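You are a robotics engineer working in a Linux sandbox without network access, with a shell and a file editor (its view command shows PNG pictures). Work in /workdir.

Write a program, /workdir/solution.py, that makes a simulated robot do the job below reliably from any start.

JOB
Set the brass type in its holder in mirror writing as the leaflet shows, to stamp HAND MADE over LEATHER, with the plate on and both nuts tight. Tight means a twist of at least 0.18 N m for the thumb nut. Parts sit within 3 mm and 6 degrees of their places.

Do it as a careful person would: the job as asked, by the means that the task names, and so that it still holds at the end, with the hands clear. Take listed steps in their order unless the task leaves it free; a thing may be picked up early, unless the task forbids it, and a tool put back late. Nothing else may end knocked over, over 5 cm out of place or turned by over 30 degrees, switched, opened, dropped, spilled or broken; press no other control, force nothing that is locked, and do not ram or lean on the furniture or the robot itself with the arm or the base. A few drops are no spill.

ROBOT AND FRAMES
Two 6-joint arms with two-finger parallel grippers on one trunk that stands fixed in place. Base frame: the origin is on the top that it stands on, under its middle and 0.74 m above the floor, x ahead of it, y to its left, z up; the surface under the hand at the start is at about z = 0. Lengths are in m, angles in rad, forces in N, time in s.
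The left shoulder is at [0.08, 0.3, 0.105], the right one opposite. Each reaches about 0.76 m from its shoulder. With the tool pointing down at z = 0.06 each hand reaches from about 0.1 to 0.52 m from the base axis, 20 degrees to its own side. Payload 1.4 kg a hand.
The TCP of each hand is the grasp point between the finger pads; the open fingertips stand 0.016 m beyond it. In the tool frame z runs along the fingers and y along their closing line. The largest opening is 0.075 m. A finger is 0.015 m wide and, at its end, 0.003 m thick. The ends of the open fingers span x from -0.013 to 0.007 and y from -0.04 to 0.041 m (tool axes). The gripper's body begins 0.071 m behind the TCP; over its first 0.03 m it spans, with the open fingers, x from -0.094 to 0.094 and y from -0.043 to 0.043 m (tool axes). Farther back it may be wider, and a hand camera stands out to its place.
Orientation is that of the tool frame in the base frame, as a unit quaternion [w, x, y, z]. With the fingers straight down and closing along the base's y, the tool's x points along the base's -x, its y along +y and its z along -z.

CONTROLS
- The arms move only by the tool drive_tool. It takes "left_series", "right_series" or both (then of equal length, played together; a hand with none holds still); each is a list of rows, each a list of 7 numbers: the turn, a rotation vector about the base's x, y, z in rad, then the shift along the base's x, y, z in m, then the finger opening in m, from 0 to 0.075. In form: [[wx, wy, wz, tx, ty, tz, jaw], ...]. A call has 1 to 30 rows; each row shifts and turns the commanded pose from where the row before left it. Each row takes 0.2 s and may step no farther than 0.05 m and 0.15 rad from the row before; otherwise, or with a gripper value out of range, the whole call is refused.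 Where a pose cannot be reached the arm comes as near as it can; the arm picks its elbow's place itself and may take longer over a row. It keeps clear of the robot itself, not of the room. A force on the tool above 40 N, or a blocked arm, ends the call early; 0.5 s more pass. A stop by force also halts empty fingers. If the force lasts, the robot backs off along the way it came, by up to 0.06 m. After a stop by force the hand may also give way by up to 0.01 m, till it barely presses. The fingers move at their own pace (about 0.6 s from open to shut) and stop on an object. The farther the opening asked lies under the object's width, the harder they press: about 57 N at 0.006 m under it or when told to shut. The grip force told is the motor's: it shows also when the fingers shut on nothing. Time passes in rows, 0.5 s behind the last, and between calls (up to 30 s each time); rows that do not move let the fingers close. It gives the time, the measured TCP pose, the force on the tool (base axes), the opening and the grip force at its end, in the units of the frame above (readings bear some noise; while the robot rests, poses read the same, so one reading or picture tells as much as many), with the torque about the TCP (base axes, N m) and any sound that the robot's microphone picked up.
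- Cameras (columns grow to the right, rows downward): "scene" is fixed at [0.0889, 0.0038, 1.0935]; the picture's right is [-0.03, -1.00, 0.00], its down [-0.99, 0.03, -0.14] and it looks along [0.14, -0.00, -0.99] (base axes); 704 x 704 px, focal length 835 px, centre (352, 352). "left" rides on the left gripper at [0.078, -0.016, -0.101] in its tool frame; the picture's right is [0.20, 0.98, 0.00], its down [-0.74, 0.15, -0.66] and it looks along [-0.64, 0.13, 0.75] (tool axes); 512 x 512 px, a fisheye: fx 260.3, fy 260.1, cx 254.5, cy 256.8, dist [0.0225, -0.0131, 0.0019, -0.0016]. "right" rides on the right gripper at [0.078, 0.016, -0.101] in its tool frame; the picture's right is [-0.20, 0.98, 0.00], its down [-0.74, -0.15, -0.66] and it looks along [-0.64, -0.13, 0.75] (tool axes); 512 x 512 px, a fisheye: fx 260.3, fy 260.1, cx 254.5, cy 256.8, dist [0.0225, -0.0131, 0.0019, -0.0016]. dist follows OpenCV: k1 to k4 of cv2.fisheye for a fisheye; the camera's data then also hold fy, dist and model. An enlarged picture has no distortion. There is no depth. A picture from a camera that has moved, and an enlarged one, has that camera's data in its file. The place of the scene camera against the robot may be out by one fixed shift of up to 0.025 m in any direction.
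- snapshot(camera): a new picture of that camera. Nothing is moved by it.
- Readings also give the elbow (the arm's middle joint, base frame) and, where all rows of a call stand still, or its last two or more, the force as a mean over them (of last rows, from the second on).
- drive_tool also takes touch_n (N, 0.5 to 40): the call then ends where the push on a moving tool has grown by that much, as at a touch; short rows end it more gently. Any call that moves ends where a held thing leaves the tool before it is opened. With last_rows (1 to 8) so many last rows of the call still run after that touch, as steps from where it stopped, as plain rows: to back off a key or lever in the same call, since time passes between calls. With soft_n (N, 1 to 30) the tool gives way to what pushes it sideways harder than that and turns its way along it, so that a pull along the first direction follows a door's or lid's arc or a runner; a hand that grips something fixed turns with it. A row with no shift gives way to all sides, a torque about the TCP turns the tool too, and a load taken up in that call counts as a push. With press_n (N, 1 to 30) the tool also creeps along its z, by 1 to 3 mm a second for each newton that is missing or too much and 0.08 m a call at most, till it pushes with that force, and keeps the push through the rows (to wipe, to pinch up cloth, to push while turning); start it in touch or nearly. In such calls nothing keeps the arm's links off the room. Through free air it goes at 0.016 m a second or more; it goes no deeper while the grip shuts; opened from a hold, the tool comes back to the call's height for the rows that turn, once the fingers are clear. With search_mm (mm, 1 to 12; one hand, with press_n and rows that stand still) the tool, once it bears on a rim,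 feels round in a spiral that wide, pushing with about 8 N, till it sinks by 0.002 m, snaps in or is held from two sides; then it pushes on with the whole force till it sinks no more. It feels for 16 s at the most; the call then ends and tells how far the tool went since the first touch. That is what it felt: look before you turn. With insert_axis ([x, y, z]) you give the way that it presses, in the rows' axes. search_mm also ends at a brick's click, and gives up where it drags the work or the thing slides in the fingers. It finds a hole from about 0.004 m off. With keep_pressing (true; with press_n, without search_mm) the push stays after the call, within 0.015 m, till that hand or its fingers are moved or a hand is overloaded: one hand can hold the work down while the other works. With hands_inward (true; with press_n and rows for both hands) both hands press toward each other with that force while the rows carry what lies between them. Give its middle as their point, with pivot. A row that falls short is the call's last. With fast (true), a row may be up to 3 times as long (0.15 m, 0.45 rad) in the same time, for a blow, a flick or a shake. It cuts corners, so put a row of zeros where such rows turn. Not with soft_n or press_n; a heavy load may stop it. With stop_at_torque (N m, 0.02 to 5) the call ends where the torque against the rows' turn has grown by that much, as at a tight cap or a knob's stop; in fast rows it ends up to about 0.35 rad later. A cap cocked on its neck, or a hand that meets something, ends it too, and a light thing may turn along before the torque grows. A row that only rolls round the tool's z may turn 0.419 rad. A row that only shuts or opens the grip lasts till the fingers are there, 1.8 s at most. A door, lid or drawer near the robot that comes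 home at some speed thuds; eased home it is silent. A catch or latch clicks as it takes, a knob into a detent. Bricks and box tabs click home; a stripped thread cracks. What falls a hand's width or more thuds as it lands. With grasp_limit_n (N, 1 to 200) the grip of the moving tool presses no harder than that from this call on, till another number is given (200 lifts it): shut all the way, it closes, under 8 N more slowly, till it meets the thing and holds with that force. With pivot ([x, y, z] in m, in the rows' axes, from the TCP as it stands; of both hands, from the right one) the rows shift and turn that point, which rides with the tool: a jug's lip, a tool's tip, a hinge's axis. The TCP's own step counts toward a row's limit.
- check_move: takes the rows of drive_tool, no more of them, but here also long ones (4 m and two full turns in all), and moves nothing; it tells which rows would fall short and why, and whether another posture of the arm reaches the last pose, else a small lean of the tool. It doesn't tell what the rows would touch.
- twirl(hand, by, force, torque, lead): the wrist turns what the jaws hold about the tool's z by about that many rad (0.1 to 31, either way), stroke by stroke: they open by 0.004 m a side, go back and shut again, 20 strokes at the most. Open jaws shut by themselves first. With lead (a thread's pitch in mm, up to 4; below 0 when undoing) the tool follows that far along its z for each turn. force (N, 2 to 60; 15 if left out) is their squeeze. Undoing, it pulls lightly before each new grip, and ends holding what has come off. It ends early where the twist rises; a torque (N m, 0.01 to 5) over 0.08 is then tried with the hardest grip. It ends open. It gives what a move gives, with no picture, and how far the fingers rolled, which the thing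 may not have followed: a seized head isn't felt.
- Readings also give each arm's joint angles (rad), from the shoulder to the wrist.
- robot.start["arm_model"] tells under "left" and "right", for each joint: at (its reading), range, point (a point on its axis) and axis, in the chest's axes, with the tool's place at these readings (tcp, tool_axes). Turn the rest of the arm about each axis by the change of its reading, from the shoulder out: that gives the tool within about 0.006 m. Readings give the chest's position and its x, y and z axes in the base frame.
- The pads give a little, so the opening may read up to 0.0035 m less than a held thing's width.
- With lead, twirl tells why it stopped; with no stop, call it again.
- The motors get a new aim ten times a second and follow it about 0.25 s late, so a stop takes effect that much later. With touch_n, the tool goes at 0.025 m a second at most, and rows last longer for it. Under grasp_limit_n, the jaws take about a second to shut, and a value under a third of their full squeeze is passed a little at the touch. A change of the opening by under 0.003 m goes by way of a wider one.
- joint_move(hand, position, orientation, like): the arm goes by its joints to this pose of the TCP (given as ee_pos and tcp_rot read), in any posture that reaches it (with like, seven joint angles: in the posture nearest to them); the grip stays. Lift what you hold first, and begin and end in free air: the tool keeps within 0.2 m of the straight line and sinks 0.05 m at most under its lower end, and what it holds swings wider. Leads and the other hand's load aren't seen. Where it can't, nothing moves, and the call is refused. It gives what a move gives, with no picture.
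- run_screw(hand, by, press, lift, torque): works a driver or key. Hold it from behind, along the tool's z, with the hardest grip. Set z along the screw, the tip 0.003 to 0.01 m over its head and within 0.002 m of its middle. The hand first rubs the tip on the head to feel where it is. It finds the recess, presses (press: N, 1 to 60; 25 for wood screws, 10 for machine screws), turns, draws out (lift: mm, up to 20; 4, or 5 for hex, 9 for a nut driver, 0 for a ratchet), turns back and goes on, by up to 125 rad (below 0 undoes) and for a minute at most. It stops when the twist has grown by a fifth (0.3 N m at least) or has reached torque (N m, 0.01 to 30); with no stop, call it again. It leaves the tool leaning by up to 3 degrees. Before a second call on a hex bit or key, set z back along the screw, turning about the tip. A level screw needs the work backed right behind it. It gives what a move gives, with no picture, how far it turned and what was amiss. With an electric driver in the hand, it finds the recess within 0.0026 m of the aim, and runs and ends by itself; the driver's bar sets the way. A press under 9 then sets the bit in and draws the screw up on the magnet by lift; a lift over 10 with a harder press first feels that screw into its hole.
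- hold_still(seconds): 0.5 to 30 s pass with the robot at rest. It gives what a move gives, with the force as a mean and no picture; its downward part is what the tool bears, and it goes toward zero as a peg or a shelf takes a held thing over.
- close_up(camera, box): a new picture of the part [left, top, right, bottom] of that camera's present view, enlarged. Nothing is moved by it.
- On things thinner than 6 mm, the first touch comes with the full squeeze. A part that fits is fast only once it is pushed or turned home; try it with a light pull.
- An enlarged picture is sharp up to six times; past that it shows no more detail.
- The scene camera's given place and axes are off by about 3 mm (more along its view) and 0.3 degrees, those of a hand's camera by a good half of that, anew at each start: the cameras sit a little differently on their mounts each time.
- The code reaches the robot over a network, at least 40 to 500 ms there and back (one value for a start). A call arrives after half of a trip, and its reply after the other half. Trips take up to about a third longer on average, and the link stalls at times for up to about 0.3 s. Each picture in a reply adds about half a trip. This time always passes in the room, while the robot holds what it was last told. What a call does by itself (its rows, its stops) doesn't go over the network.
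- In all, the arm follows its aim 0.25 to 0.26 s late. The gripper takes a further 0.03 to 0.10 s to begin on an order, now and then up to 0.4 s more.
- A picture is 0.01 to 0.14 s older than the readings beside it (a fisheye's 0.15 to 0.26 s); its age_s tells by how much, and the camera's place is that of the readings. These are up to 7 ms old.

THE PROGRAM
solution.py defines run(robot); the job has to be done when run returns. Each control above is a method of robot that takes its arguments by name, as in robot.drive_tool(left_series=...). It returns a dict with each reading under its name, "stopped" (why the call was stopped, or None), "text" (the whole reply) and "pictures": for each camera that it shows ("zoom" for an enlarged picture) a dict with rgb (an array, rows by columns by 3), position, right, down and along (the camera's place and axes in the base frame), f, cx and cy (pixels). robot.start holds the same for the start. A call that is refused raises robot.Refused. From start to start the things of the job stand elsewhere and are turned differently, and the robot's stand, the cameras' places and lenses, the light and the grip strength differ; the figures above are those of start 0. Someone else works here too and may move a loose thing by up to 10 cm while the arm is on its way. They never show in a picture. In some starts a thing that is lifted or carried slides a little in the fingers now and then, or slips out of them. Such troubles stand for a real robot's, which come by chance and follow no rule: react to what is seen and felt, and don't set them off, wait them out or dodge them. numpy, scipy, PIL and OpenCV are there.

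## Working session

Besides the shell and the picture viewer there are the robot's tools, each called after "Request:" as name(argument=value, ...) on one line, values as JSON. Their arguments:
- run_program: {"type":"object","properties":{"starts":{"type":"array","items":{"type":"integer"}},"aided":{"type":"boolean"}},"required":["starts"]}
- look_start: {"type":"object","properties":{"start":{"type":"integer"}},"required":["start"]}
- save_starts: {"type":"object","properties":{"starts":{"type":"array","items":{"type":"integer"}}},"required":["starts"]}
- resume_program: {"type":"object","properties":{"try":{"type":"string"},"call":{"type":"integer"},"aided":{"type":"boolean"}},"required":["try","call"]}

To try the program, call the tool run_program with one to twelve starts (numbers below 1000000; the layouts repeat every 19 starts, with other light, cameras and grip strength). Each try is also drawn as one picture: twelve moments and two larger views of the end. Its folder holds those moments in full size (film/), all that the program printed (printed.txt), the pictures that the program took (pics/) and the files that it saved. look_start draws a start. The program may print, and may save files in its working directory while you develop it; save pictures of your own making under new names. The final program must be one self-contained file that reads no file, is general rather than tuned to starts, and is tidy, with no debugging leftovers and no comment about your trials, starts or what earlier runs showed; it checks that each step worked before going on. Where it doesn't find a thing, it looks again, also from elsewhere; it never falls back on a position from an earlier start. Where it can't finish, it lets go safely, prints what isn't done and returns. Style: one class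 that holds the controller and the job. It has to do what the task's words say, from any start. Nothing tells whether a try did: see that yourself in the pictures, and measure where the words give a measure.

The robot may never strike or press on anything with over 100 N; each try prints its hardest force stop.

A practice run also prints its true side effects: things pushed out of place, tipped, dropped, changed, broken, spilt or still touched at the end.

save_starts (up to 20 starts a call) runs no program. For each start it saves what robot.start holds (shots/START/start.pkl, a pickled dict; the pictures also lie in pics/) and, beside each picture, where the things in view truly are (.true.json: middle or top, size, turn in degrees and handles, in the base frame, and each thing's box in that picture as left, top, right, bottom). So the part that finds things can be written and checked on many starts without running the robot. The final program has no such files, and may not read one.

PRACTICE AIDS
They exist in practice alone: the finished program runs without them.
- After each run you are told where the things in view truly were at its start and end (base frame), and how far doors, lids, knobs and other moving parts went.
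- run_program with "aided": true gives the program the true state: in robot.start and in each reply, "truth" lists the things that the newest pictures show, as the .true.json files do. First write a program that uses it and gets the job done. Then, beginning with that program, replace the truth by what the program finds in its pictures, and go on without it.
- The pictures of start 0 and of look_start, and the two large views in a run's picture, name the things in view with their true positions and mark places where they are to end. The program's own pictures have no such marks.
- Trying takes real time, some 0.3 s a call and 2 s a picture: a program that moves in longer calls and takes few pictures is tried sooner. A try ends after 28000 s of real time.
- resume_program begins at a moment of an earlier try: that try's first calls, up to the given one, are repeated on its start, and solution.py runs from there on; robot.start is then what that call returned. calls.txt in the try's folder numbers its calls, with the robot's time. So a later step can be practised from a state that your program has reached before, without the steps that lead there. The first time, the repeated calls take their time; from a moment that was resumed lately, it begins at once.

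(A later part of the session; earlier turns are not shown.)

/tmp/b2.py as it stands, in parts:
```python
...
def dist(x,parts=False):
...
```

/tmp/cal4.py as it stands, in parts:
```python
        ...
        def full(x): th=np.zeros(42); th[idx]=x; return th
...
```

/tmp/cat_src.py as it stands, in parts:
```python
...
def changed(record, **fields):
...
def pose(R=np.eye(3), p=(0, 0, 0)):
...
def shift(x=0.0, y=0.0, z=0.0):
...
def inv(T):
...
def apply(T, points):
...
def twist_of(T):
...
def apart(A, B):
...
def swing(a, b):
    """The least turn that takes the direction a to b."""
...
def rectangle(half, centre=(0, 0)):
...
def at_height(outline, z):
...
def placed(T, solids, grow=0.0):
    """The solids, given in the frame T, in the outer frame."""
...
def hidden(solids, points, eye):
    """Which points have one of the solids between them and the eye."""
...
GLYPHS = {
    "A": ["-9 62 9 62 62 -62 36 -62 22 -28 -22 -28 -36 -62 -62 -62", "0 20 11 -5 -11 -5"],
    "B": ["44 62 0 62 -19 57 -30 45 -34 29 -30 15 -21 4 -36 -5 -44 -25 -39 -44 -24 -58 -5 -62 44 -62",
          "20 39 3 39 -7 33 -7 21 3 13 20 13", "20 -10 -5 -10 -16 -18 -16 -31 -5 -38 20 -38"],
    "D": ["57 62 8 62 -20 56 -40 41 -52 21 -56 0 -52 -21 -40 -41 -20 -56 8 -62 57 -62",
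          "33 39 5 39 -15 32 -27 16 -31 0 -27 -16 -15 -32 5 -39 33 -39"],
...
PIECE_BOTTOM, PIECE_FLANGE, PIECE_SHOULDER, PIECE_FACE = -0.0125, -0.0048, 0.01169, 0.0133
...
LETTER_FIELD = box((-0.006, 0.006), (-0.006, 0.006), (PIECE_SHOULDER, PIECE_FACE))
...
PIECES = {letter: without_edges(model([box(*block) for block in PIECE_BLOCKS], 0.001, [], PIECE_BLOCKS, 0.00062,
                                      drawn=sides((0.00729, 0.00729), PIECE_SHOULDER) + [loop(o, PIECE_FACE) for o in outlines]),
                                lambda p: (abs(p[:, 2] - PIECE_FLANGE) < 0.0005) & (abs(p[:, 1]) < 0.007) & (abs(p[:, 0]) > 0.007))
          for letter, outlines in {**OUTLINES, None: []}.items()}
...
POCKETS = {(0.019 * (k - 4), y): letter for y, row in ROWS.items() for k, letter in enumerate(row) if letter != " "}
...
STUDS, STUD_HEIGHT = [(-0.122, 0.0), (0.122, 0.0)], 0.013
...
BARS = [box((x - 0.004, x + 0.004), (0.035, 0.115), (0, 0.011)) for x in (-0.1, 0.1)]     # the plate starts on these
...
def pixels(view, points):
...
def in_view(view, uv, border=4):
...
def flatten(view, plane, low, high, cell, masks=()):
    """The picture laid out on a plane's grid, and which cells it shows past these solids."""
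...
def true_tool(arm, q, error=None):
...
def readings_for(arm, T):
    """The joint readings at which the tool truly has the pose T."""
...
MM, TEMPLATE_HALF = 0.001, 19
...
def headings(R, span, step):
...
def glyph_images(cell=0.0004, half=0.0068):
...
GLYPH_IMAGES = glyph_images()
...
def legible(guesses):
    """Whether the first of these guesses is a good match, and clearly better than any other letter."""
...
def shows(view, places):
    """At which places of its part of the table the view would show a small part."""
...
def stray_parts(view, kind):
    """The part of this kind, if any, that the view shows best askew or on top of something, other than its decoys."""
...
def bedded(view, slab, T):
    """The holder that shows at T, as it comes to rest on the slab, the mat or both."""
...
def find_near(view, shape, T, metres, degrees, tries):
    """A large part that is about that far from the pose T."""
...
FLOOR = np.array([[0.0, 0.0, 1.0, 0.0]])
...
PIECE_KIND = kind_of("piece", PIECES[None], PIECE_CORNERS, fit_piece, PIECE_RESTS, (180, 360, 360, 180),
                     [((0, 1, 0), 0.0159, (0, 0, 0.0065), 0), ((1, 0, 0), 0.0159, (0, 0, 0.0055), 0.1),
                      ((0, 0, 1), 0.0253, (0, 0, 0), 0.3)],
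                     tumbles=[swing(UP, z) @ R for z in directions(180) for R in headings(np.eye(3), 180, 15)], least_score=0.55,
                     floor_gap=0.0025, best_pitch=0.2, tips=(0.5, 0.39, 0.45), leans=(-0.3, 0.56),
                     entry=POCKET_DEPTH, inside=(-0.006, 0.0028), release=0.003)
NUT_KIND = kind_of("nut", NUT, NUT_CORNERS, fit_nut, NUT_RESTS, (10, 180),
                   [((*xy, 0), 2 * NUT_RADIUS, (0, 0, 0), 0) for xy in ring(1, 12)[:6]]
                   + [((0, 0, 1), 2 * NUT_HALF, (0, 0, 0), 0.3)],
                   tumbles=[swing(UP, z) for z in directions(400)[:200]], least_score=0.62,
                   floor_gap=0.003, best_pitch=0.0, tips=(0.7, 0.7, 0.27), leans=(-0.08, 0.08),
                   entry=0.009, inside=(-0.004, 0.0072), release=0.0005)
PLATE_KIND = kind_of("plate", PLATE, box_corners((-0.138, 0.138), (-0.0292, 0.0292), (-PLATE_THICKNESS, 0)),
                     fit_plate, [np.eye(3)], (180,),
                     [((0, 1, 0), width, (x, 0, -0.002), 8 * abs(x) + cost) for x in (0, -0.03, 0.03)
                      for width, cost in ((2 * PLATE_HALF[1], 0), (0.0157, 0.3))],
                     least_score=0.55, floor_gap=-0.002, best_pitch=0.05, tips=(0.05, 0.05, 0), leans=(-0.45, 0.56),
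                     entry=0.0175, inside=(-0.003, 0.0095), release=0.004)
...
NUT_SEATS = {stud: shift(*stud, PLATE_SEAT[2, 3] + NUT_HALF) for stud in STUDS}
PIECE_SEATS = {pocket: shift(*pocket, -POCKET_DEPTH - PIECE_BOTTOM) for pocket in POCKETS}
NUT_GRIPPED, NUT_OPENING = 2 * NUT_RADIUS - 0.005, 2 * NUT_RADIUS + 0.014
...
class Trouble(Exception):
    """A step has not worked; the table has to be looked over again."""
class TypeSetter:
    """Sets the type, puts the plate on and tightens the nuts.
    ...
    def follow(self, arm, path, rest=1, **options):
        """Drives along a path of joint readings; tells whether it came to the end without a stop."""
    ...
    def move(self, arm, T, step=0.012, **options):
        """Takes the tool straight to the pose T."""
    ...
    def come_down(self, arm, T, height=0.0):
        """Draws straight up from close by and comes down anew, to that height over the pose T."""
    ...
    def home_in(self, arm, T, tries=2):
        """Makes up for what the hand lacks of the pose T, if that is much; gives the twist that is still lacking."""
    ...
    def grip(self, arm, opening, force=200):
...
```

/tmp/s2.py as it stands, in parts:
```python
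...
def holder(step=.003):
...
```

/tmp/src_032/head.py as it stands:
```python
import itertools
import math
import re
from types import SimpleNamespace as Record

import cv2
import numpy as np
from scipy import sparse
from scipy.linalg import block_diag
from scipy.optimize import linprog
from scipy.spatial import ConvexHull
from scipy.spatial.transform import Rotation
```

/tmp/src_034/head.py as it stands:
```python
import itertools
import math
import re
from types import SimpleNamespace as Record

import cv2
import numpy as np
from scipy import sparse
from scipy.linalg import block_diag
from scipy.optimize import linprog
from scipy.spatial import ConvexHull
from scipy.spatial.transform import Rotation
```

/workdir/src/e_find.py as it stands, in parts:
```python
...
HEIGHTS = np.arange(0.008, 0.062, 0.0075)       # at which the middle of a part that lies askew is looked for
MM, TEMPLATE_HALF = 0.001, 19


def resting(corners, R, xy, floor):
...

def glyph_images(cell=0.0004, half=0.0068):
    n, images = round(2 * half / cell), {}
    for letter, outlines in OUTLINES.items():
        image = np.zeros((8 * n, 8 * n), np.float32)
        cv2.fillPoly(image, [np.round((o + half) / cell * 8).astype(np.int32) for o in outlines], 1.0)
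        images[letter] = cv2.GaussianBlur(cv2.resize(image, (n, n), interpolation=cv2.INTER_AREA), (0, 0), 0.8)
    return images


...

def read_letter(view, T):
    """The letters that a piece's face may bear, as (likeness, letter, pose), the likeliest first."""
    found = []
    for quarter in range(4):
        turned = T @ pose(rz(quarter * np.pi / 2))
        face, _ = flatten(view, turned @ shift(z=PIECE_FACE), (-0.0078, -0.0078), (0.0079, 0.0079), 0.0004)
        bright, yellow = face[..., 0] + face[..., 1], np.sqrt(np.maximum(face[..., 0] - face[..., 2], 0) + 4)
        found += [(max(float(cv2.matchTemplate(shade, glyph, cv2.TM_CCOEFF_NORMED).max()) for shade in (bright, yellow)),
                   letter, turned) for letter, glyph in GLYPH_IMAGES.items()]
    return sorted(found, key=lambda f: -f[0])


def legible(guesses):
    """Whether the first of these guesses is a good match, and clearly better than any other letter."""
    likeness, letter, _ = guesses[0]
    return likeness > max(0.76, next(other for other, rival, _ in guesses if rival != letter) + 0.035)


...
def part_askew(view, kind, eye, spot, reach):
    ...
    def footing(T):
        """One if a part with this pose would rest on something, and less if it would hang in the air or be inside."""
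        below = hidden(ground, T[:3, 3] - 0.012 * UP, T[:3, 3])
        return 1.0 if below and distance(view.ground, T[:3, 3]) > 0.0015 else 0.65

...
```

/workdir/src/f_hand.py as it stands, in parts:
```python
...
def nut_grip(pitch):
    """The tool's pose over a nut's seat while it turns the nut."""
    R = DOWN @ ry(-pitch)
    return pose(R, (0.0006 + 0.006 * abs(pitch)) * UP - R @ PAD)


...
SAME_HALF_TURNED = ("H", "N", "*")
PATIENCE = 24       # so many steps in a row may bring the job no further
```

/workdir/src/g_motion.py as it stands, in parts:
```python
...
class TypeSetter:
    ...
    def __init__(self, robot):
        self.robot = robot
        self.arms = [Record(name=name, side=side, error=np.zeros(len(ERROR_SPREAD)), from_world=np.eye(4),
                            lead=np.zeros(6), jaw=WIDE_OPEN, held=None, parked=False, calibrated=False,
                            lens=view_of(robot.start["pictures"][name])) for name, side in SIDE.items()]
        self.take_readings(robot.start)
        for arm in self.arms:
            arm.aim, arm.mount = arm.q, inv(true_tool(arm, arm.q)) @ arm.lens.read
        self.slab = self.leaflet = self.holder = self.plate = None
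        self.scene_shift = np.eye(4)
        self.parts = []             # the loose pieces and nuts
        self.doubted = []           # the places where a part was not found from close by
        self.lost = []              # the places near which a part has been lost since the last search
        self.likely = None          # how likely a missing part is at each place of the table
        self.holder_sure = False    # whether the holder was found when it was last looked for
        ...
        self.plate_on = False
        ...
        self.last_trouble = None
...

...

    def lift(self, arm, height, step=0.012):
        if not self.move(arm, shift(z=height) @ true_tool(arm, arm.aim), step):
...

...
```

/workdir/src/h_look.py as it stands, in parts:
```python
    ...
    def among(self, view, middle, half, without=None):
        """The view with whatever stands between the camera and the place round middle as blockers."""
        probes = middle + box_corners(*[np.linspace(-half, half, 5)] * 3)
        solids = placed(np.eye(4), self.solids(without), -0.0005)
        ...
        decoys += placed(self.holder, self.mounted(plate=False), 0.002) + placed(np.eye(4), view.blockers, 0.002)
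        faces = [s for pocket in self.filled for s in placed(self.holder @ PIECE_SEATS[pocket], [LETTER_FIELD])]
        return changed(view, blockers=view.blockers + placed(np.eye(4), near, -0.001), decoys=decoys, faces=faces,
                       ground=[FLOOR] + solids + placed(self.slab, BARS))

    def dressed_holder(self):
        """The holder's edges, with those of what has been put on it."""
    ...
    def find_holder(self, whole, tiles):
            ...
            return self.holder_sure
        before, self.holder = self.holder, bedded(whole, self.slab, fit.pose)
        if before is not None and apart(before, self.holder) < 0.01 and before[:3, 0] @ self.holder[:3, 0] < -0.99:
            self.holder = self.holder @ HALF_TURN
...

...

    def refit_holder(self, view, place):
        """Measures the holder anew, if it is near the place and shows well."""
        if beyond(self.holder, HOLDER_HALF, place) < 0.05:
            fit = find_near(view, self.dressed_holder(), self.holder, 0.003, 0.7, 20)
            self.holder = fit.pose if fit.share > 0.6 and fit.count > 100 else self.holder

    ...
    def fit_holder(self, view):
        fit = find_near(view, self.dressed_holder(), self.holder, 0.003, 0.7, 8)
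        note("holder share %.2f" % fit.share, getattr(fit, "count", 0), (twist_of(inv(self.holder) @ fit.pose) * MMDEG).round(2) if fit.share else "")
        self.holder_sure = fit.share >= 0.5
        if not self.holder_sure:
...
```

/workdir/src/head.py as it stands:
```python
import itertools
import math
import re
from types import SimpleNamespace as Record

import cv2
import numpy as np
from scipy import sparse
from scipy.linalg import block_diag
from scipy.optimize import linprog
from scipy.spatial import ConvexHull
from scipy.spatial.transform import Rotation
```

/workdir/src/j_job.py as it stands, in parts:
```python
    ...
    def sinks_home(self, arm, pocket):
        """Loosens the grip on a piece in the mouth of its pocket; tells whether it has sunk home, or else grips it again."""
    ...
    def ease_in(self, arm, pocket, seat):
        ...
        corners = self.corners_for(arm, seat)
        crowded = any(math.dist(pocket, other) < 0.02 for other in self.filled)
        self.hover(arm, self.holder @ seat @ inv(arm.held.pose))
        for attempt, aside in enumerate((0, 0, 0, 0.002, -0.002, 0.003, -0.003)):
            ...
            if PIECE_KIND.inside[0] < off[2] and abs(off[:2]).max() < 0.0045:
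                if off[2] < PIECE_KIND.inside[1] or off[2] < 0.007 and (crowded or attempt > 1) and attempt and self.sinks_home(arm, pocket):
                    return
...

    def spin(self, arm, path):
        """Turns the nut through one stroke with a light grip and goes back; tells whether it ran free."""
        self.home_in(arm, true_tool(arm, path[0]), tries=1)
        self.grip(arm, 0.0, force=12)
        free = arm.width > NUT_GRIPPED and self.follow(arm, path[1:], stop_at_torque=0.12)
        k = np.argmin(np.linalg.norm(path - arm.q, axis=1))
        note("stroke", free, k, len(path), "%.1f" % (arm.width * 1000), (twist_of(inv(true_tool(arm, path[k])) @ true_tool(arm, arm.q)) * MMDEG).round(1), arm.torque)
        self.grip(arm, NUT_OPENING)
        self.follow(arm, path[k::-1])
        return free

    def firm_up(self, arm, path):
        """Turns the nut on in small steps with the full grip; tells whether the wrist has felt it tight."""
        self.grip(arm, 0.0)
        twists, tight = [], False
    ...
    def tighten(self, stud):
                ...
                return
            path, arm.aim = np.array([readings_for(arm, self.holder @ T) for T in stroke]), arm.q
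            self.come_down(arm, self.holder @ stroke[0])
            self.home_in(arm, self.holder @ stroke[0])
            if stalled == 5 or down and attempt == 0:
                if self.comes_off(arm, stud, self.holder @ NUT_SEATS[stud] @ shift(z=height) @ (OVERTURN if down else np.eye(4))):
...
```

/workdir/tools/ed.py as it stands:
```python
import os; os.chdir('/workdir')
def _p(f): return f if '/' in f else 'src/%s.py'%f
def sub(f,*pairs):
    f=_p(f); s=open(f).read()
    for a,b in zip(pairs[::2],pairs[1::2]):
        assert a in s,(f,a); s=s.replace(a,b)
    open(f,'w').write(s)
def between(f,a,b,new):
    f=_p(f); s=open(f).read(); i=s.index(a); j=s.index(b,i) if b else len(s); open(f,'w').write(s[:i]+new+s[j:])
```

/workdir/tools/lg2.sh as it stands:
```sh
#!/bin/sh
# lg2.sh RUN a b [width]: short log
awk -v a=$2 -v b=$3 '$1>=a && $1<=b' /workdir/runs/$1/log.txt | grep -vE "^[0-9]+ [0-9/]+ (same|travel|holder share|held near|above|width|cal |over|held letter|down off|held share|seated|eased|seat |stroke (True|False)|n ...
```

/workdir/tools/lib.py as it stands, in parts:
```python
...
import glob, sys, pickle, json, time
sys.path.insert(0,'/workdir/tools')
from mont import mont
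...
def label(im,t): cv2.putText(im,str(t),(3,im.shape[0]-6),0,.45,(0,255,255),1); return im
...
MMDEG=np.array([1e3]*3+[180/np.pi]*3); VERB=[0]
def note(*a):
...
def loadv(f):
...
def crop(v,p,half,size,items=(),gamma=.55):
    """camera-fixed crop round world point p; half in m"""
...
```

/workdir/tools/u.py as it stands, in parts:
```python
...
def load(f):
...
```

```bash
cd /workdir; cat > /tmp/e2.py <<'EOF'
import sys; sys.path.insert(0,'/workdir/tools')
from ed import *
sub('j_job','''        crowded = any(math.dist(pocket, other) < 0.02 for other in self.filled)
''','','''off[2] < 0.007 and (crowded or attempt > 1) and attempt and self.sinks_home(arm, pocket):''','''attempt and off[2] < 0.0075 and self.sinks_home(arm, pocket):''')
# D
sub('f_hand','(0.0006 + 0.006 * abs(pitch))','(0.002 + 0.006 * abs(pitch))','PATIENCE = 24 ','PATIENCE = 36 ')
sub('g_motion','self.slab = self.leaflet = self.holder = self.plate = None\n','''self.slab = self.leaflet = self.holder = self.plate = None
        self.holder_bed = None      # the holder's pose as it rests on the slab and the mat
''')
sub('g_motion','''    def lift(self, arm''','''    def centre_on(self, arm, T):
        """Makes up for what the hand lacks of the pose T, but takes the push back if the hand does not follow it."""
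        aim, start = arm.aim, true_tool(arm, arm.q)
        if np.linalg.norm(self.home_in(arm, T, tries=1)[:3]) > max(0.0028, 0.7 * apart(start, T)):
            self.move(arm, start, step=0.003)
            arm.aim = aim

    def lift(self, arm''')
sub('h_look','''        before, self.holder = self.holder, bedded(whole, self.slab, fit.pose)
''','''        before = self.holder
        self.holder = self.holder_bed = bedded(whole, self.slab, fit.pose)
''','''    def refit_holder(self, view, place):''','''    def holder_in(self, view, tries):
        """The holder's fit in a hand's view, starting from where it was last seen, as high and as tilted as it rests."""
        T = pose(swing(self.holder[:3, 2], self.holder_bed[:3, 2]) @ self.holder[:3, :3],
                 (*self.holder[:2, 3], self.holder_bed[2, 3]))
        return find_near(view, self.dressed_holder(), T, 0.003, 0.7, tries)

    def refit_holder(self, view, place):''','fit = find_near(view, self.dressed_holder(), self.holder, 0.003, 0.7, 20)','fit = self.holder_in(view, 20)',
'fit = find_near(view, self.dressed_holder(), self.holder, 0.003, 0.7, 8)','fit = self.holder_in(view, 8)')
between('j_job','    def spin(','    def firm_up(','''    def spin(self, arm, path):
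        """Turns the nut through one stroke with a light grip and goes back; tells whether it ran free."""
        self.centre_on(arm, true_tool(arm, path[0]))
        self.grip(arm, 0.0, force=12)
        free = arm.width > NUT_GRIPPED and self.follow(arm, path[1:], stop_at_torque=0.12)
        k = np.argmin(np.linalg.norm(path - arm.q, axis=1))
        note("stroke", free, k, len(path), "%.1f" % (arm.width * 1000), (twist_of(inv(true_tool(arm, path[k])) @ true_tool(arm, arm.q)) * MMDEG).round(1), arm.torque)
        self.grip(arm, NUT_OPENING)
        if apart(true_tool(arm, arm.q), true_tool(arm, path[k])) > 0.008:
            raise Trouble("the hand has been drawn off a stud")
        self.follow(arm, path[k::-1])
        return free

''')
sub('j_job','''            path, arm.aim = np.array([readings_for(arm, self.holder @ T) for T in stroke]), arm.q
            self.come_down(arm, self.holder @ stroke[0])
            self.home_in(arm, self.holder @ stroke[0])
''','''            poses = [self.holder @ shift(z=0.7 * max(0.0, height - 0.002)) @ T for T in stroke]
            path, arm.aim = np.array([readings_for(arm, T) for T in poses]), arm.q
            self.come_down(arm, poses[0])
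            self.centre_on(arm, poses[0])
''')
EOF
python3 /tmp/e2.py
cat > /tmp/hd.py <<'EOF'
exec(open('/workdir/tools/lib.py').read())
KINDS={k.name:k for k in (PIECE_KIND,NUT_KIND,PLATE_KIND)}
def unpack(d): return d and Record(**{'askew':False,'seen_close':False,**d,'kind':KINDS[d['kind']]})
def job_at(run,n):
    fs=sorted(glob.glob(f'/workdir/runs/{run}/state*.pkl')); f=[f for f in fs if int(f[-8:-4])<=n][-1]
    d=pickle.load(open(f,'rb')); job=TypeSetter.__new__(TypeSetter); vars(job).update(d); job.arms=[Record(**a) for a in d['arms']]
    job.parts=[unpack(p) for p in d['parts']]; job.plate=unpack(d['plate']); job.random=np.random.default_rng(0)
    if 'holder_bed' not in d: job.holder_bed=pickle.load(open(fs[0],'rb'))['holder']
    return job
def desc(job,T):
    B=job.holder_bed; return 'z %.1f tilt %s'%((T[2,3]-B[2,3])*1000,np.degrees(B[:3,:3].T@T[:3,2])[:2].round(1))
if __name__=='__main__':
  for run in sys.argv[1:]:
    for f in sorted(glob.glob(f'/workdir/runs/{run}/v*_nut.pkl'))[:14]:
        n=int(f.split('/v')[-1][:4]); job=job_at(run,n); v,Ts=loadv(f); job.holder=Ts[1]
        fit=job.holder_in(v,8); d=(inv(Ts[1]@NUT_SEATS[STUDS[0]])@Ts[0])[:3,3]; stud=min(STUDS,key=lambda s:apart(Ts[1]@NUT_SEATS[s],Ts[0]))
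        print(run,n,'old',desc(job,Ts[1]),'| new',desc(job,fit.pose),'share %.2f'%fit.share,'seat moved',((fit.pose@NUT_SEATS[stud]-Ts[1]@NUT_SEATS[stud])[:3,3]*1000).round(1))
EOF
python3 /tmp/hd.py 034_start209 034_start211 034_start225
```

```text
034_start209 632 old z -0.3 tilt [0.2 1.2] | new z -0.3 tilt [0.2 1.2] share 0.91 seat moved [ 0.  -0.   0.1]
034_start209 655 old z 0.1 tilt [0.7 2.1] | new z 1.3 tilt [0.4 0.3] share 0.72 seat moved [ 0.  -0.4  1.7]
034_start209 678 old z -1.1 tilt [0.5 3.7] | new z 0.3 tilt [0.4 0.7] share 0.86 seat moved [-0.2 -1.1  1.8]
034_start209 692 old z -2.0 tilt [0.6 5.4] | new z -0.5 tilt [-0.4  0.3] share 0.88 seat moved [-0.4 -1.   3.5]
034_start209 723 old z -2.4 tilt [0.9 6. ] | new z 0.4 tilt [-0.5  0.3] share 0.79 seat moved [ 0.  -1.5  5.7]
034_start209 732 old z -1.8 tilt [1.4 6. ] | new z 0.6 tilt [0.2 0.8] share 0.78 seat moved [ 0.6 -1.8  5. ]
034_start209 742 old z -1.1 tilt [1.4 6. ] | new z -1.0 tilt [-0.1  0.9] share 0.91 seat moved [-0.2 -1.   3.2]
034_start209 776 old z -0.2 tilt [0.  0.5] | new z -1.6 tilt [-0.6  0.5] share 0.89 seat moved [ 0.1  1.  -0.1]
034_start209 782 old z -1.5 tilt [-0.6  0.7] | new z -1.5 tilt [-0.6  0.6] share 0.87 seat moved [-0.  0. -0.]
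034_start209 789 old z -1.5 tilt [-0.9  0.6] | new z 0.2 tilt [-0.   0.5] share 0.84 seat moved [-0.1 -0.9 -0.3]
034_start209 807 old z -0.0 tilt [-0.1  0.4] | new z 1.0 tilt [0.4 0.3] share 0.89 seat moved [-0.1 -0.8 -0. ]
034_start209 834 old z -0.4 tilt [ 0.1 -0.3] | new z -0.3 tilt [ 0.1 -0.3] share 0.61 seat moved [ 0. -0. -0.]
034_start209 853 old z -0.2 tilt [ 0.2 -0.2] | new z -0.2 tilt [ 0.2 -0.2] share 0.65 seat moved [ 0.  0. -0.]
034_start209 873 old z -0.3 tilt [ 0.1 -0.4] | new z -0.2 tilt [ 0.1 -0.3] share 0.61 seat moved [ 0. -0.  0.]
034_start211 493 old z 0.1 tilt [0.3 0.8] | new z 0.1 tilt [0.3 0.8] share 0.68 seat moved [-0. -0. -0.]
034_start211 512 old z 0.5 tilt [0.2 0.8] | new z 0.5 tilt [0.2 0.8] share 0.70 seat moved [-0. -0. -0.]
034_start211 531 old z 0.4 tilt [0.3 0.9] | new z 0.3 tilt [-0.   0.5] share 0.75 seat moved [ 0.2  0.1 -0.9]
034_start211 546 old z -0.1 tilt [0.5 0.7] | new z -0.1 tilt [0.4 0.6] share 0.74 seat moved [ 0.   0.  -0.1]
034_start211 565 old z -0.4 tilt [0.3 0.9] | new z -0.3 tilt [0.3 0.8] share 0.78 seat moved [-0. -0. -0.]
034_start211 592 old z -1.5 tilt [0.9 0.6] | new z -2.5 tilt [-0.9  0.8] share 0.76 seat moved [ 0.4 -0.7  2.7]
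034_start211 612 old z -1.7 tilt [0.7 0.8] | new z -1.4 tilt [0.4 0.4] share 0.69 seat moved [ 0.1 -0.8  1. ]
034_start211 631 old z -1.1 tilt [0.5 0.6] | new z -1.3 tilt [-0.1  0.9] share 0.73 seat moved [ 0.2 -0.2  1.2]
034_start211 647 old z -1.7 tilt [0.6 0.9] | new z -2.0 tilt [-0.7  0.8] share 0.73 seat moved [ 0.4 -0.7  2.5]
034_start211 672 old z -1.4 tilt [-0.2  0.6] | new z -1.2 tilt [-0.3 -0.5] share 0.84 seat moved [-0.3 -0.2  0.4]
034_start225 515 old z -1.5 tilt [0.6 0.5] | new z 1.6 tilt [-0.1 -0.5] share 0.54 seat moved [ 0.4 -0.4  1.6]
034_start225 551 old z 0.8 tilt [ 0.6 -0.3] | new z 1.2 tilt [ 0.4 -0.6] share 0.58 seat moved [-0.  -0.   0.1]
034_start225 557 old z 1.4 tilt [ 0.6 -0.6] | new z -0.9 tilt [0.7 0.2] share 0.53 seat moved [-0.6  0.2 -2. ]
034_start225 577 old z 1.1 tilt [ 0.6 -0.7] | new z 1.2 tilt [ 0.5 -0.6] share 0.58 seat moved [-0. -0.  0.]
034_start225 592 old z 1.1 tilt [ 0.5 -0.7] | new z -1.4 tilt [0.8 0.1] share 0.52 seat moved [-0.6  0.2 -1.9]
034_start225 611 old z 0.6 tilt [ 0.7 -1.3] | new z -0.9 tilt [1.1 0.1] share 0.50 seat moved [ 0.2  0.2 -0.6]
034_start225 636 old z -1.9 tilt [ 0.5 -1.2] | new z -2.0 tilt [-0.1  0.6] share 0.72 seat moved [-0.2 -0.1  1.2]
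034_start225 655 old z -1.8 tilt [ 0.4 -1. ] | new z -1.8 tilt [-0.   0.6] share 0.76 seat moved [-0.1 -0.1  1. ]
034_start225 676 old z -2.0 tilt [ 0.4 -1. ] | new z -2.1 tilt [-0.1  0.8] share 0.75 seat moved [-0.  -0.1  1.1]
034_start225 689 old z -1.7 tilt [ 0.4 -1.1] | new z -1.8 tilt [-0.1  0.8] share 0.74 seat moved [ 0.  -0.1  0.9]
034_start225 715 old z 0.2 tilt [ 0.3 -1. ] | new z 0.4 tilt [-0.2  0.1] share 0.78 seat moved [ 0.8 -0.5  1.4]
```

```bash
cd /workdir; cat > /tmp/hd2.py <<'EOF'
exec(open('/tmp/hd.py').read().split("if __name__")[0])
ims=[]
for run,n in (('034_start225',557),('034_start225',611),('034_start209',834),('034_start211',592)):
    job=job_at(run,n); v,Ts=loadv(f'/workdir/runs/{run}/v{n:04d}_nut.pkl'); job.holder=Ts[1]; fit=job.holder_in(v,8)
    ims.append(label(crop(v,Ts[0][:3,3],0.06,640,[(job.dressed_holder(),fit.pose)]),'%s %d %.2f'%(run,n,fit.share)))
cv2.imwrite('/tmp/o.jpg',np.vstack([np.hstack(ims[:2]),np.hstack(ims[2:])]))
EOF
python3 /tmp/hd2.py
```

```text
(no output)
```

View /tmp/o.jpg

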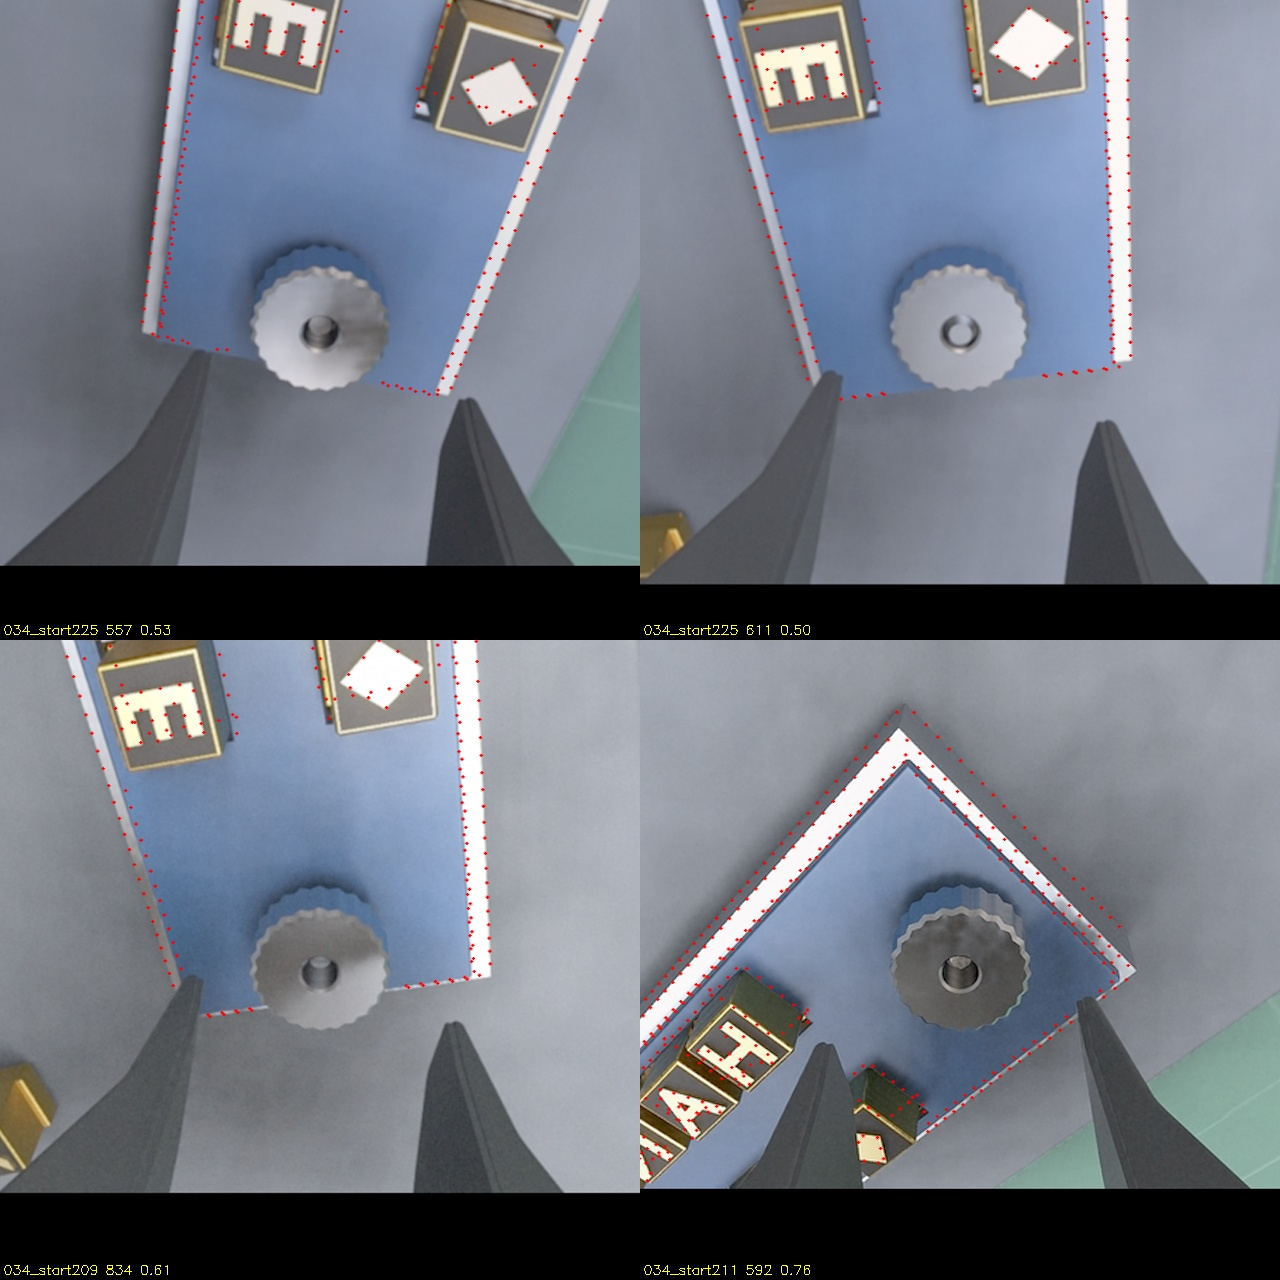

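```bash
cd /workdir; cat > /tmp/e3.py <<'EOF'
import sys; sys.path.insert(0,'/workdir/tools')
from ed import *
sub('h_look','self.holder_sure = fit.share >= 0.5','self.holder_sure = fit.share >= (0.4 if self.plate_on else 0.5)')
between('e_find','def read_letter(','def legible(','''def likenesses(view, T, letters, play=0.001):
    """How well a piece's face, within that play of where the pose T has it, matches each of the letters."""
    half = np.full(2, GLYPH_HALF + play)
    face, _ = flatten(view, T @ shift(z=PIECE_FACE), -half, half + 0.0001, GLYPH_CELL)
    shades = face[..., 0] + face[..., 1], np.sqrt(np.maximum(face[..., 0] - face[..., 2], 0) + 4)
    return [max(float(cv2.matchTemplate(shade, GLYPH_IMAGES[letter], cv2.TM_CCOEFF_NORMED).max()) for shade in shades)
            for letter in letters]


def read_letter(view, T):
    """The letters that a piece's face may bear, as (likeness, letter, pose), the likeliest first."""
    turns = [T @ pose(R) for R in headings(np.eye(3), 360, 90)]
    return sorted(((likeness, letter, B) for B in turns for likeness, letter in zip(likenesses(view, B, GLYPHS), GLYPHS)),
                  key=lambda guess: -guess[0])


''')
sub('e_find','''def glyph_images(cell=0.0004, half=0.0068):
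    n, images = round(2 * half / cell), {}''','''def glyph_images():
    n, images = round(2 * GLYPH_HALF / GLYPH_CELL), {}''','np.round((o + half) / cell * 8)','np.round((o + GLYPH_HALF) / GLYPH_CELL * 8)',
'MM, TEMPLATE_HALF = 0.001, 19\n','MM, TEMPLATE_HALF = 0.001, 19\nGLYPH_HALF, GLYPH_CELL = 0.0068, 0.0004\n')
EOF
python3 /tmp/e3.py
cat > /tmp/pf.py <<'EOF'
exec(open('/tmp/hd.py').read().split("if __name__")[0])
for run,ns in (('034_start227',(302,304,308,332,359,394)),('034_start212',(581,))):
  for n in ns:
    job=job_at(run,n); v,Ts=loadv(f'/workdir/runs/{run}/v{n:04d}_sweep.pkl'); job.holder=job.holder_in(v,8).pose
    out=[]
    for p in sorted(job.filled):
        T=job.holder@PIECE_SEATS[p]
        if in_view(v,pixels(v,T[None,:3,3]),20)[0]: out.append('%s %.2f'%(POCKETS[p],likenesses(v,T,[POCKETS[p]],0.002)[0]))
    print(run,n,out,len(Ts))
EOF
python3 /tmp/pf.py; sh tools/lg2.sh 034_start227 279 345 220
```

```text
034_start227 302 ['* 0.96', 'E 0.97', 'R 0.98', 'A 0.98', 'M 0.94', 'T 0.98'] 1
034_start227 304 ['E 0.95', 'R 0.88', 'A 0.99', 'M 0.96', 'T 0.98', 'A 0.99', 'D 0.98', 'N 0.99', 'L 0.98'] 1
034_start227 308 ['T 0.97', 'A 0.98', 'D 0.99', 'N 0.97', 'L 0.98', 'H 0.97'] 1
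034_start227 332 ['* 0.96', 'E 0.95', 'R 0.97', 'A 0.98', 'M 0.95', 'T 0.96'] 1
034_start227 359 ['E 0.94', 'R 0.94', 'A 0.98', 'M 0.95', 'T 0.97', 'A 0.98', 'D 0.97', 'N 0.97', 'L 0.97'] 1
034_start227 394 ['* 0.97', 'E 0.96', 'R 0.98', 'A 0.99', 'M 0.96', 'T 0.97'] 1
034_start212 581 ['T 0.96', 'D 0.96', 'E 0.98', 'N 0.96', 'L 0.97', 'A 0.98', '* 0.94', 'H 0.87'] 1
279 84 TROUBLE a piece does not go into its pocket
298 113 survey ['piece']
302 126 askew piece [([0.279, -0.11, 0.0], '0.66 25')]
302 126 sweep [ 0.306 -0.127 0.035] [('piece', True, [0.288, -0.128, 0.051])]
304 131 askew piece [([0.338, -0.139, 0.0], '0.76 28')]
304 131 sweep [ 0.307 -0.182 0.034] [('piece', True, [0.322, -0.17, 0.06])]
308 142 askew piece [([0.332, -0.294, 0.0], '1.11 40'), ([0.332, -0.244, 0.0], '0.64 26')]
308 142 sweep [ 0.307 -0.239 0.035] [('piece', True, [0.325, -0.215, 0.05])]
308 144 take piece right moves 0 cost 1.07 [ 0.322 -0.17 0.06 ] tool pitch -0 side -0 head 100
310 148 tipped 0.70 33 rest 0.78 0
310 148 relocate None None score 0.70 [ 2. 15.7 -0.9 24.6 -87.6 -11.8] ASKEW
313 149 slip right joints allow a turn about the tool's z of: [0.175, -4.014] | stopped in row 4 (right hand): the held thing left the tool; the commanded pose is now the measured one [ 0.327 -0.161 0.081]
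314 149 TROUBLE a part slipped out of the fingers
328 179 survey []
332 192 askew piece [([0.279, -0.108, 0.0], '0.76 32'), ([0.323, -0.15, 0.0], '0.58 28'), ([0.319, -0.082, 0.0], '-1.00 0')]
332 192 sweep [ 0.308 -0.127 0.034] [('piece', True, [0.297, -0.136, 0.063])]
335 202 askew piece [([0.346, -0.225, 0.0], '-1.00 0'), ([0.35, -0.175, 0.0], '1.04 34')]
335 202 sweep [ 0.307 -0.182 0.034] []
337 203 askew piece []
337 203 sweep [ 0.308 -0.24 0.034] []
337 207 take piece right moves 0 cost 1.33 [ 0.297 -0.136 0.063] tool pitch 29 side 0 head -90
341 211 tipped -1.00 0 rest 0.62 0
341 211 relocate None 0 score -1.00 ASKEW
341 211 TROUBLE a piece is not where it was
```

```bash
cd /workdir; cat > /tmp/e4.py <<'EOF'
import sys; sys.path.insert(0,'/workdir/tools')
from ed import *
sub('h_look','''        faces = [s for pocket in self.filled for s in placed(self.holder @ PIECE_SEATS[pocket], [LETTER_FIELD])]
        return changed(view, blockers=view.blockers + placed(np.eye(4), near, -0.001), decoys=decoys, faces=faces,
                       ground=[FLOOR] + solids + placed(self.slab, BARS))
''','''        faces, plain = [], np.zeros((0, 3))
        for pocket in self.filled:
            T = self.holder @ PIECE_SEATS[pocket]
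            if in_view(view, pixels(view, T[:3, 3])) and likenesses(view, T, [POCKETS[pocket]], 0.002)[0] > 0.78:
                plain = np.r_[plain, apply(T, at_height(rectangle((0.003, 0.003)), PIECE_FACE))]
            else:
                faces += placed(T, [LETTER_FIELD])
        return changed(view, blockers=view.blockers + placed(np.eye(4), near, -0.001), decoys=decoys, faces=faces,
                       plain=plain, ground=[FLOOR] + solids + placed(self.slab, BARS))
''','''        """The view with whatever stands between the camera and the place round middle as blockers."""
''','''        """The view with what is known round the middle.

        Its blockers stand before that place and its decoys look like a part. Of the type that is set,
        it has points on the faces that plainly show their letter, and the other faces.
        """
''')
sub('e_find','''        """One if a part with this pose would rest on something, and less if it would hang in the air or be inside."""
''','''        """One if a part with this pose would rest on something, less if it would hang in the air or be inside,
        and zero if it would hide what plainly shows."""
        if hidden(placed(T, kind.shape.solids), view.plain, view.pose[:3, 3]).sum() > 1:
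            return 0.0
''')
EOF
python3 /tmp/e4.py
cat > /tmp/pf.py <<'EOF'
exec(open('/tmp/hd.py').read().split("if __name__")[0])
VERB[0]=1; ims=[]
for run,ns in (('034_start227',(302,304,308,332,335,359,394)),('034_start212',(581,))):
  for n in ns:
    job=job_at(run,n); v,Ts=loadv(f'/workdir/runs/{run}/v{n:04d}_sweep.pkl'); job.holder=job.holder_in(v,8).pose; job.parts=[p for p in job.parts if not p.askew]
    t=time.time(); w=job.among(v,v.middle,.1); t1=time.time()-t; ps=stray_parts(w,PIECE_KIND); print(run,n,'%.2f %.1f'%(t1,time.time()-t),len(w.plain)//4,len(w.faces),[(p.letter,p.pose[:3,3].round(3)) for p in ps])
    ims.append(label(crop(v,v.middle,.06,400,[(PIECES[None],p.pose) for p in ps]),n))
cv2.imwrite('/tmp/o.jpg',np.vstack([np.hstack(ims[:4]),np.hstack(ims[4:])]))
EOF
python3 /tmp/pf.py; ls tools /tmp/*.py
```

```text
askew piece []
034_start227 302 0.02 0.1 6 5 []
askew piece []
034_start227 304 0.03 0.1 9 2 []
askew piece []
034_start227 308 0.02 0.1 6 5 []
askew piece []
034_start227 332 0.02 0.0 6 5 []
askew piece []
034_start227 335 0.02 0.0 8 3 []
askew piece []
034_start227 359 0.02 0.0 9 2 []
askew piece []
034_start227 394 0.01 0.0 6 5 []
askew piece [([0.21, -0.185, 0.0], '0.66 38'), ([0.214, -0.211, 0.0], '0.70 40'), ([0.194, -0.155, 0.0], '-1.00 0')]
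034_start212 581 0.02 11.1 8 8 [(None, array([ 0.211, -0.17 ,  0.043]))]
/tmp/a.py
/tmp/b1.py
/tmp/b2.py
/tmp/b3.py
/tmp/b4.py
/tmp/bl.py
/tmp/bl2.py
/tmp/cal1.py
/tmp/cal2.py
/tmp/cal3.py
/tmp/cal4.py
/tmp/cat_src.py
/tmp/e.py
/tmp/e1.py
/tmp/e2.py
/tmp/e29.py
/tmp/e3.py
/tmp/e30.py
/tmp/e33.py
/tmp/e34.py
/tmp/e35.py
/tmp/e36.py
/tmp/e37.py
/tmp/e38.py
/tmp/e4.py
/tmp/ed1.py
/tmp/ed2.py
/tmp/ed3.py
/tmp/ed4.py
/tmp/ed5.py
/tmp/ed6.py
/tmp/ed7.py
/tmp/es.py
/tmp/fs1.py
/tmp/fs2.py
/tmp/h1.py
/tmp/h2.py
/tmp/h3.py
/tmp/h4.py
/tmp/hd.py
/tmp/hd2.py
/tmp/hz.py
/tmp/map.py
/tmp/map2.py
/tmp/map3.py
/tmp/n1.py
/tmp/n2.py
/tmp/n3.py
/tmp/n4.py
/tmp/p1.py
/tmp/p2.py
/tmp/p3.py
/tmp/p5.py
/tmp/pf.py
/tmp/q1.py
/tmp/q2.py
/tmp/q3.py
/tmp/q4.py
/tmp/q5.py
/tmp/s1.py
/tmp/s2.py
/tmp/s3.py
/tmp/s4.py
/tmp/s5.py
/tmp/t1.py
/tmp/t2.py
/tmp/t3.py
/tmp/t4.py
/tmp/t5.py
/tmp/t6.py
/tmp/t7.py
/tmp/tune.py
/tmp/v1.py
/tmp/v2.py
/tmp/v3.py
/tmp/v4.py
/tmp/w1.py
/tmp/w2.py
/tmp/w3.py
/tmp/w4.py
/tmp/w5.py

tools:
build.sh
ease.py
ed.py
jobat.py
lg.sh
lg2.sh
lib.py
mon.sh
mont.py
p1.py
p2.py
p3.py
p3.sh
raw.py
state.py
u.py
```

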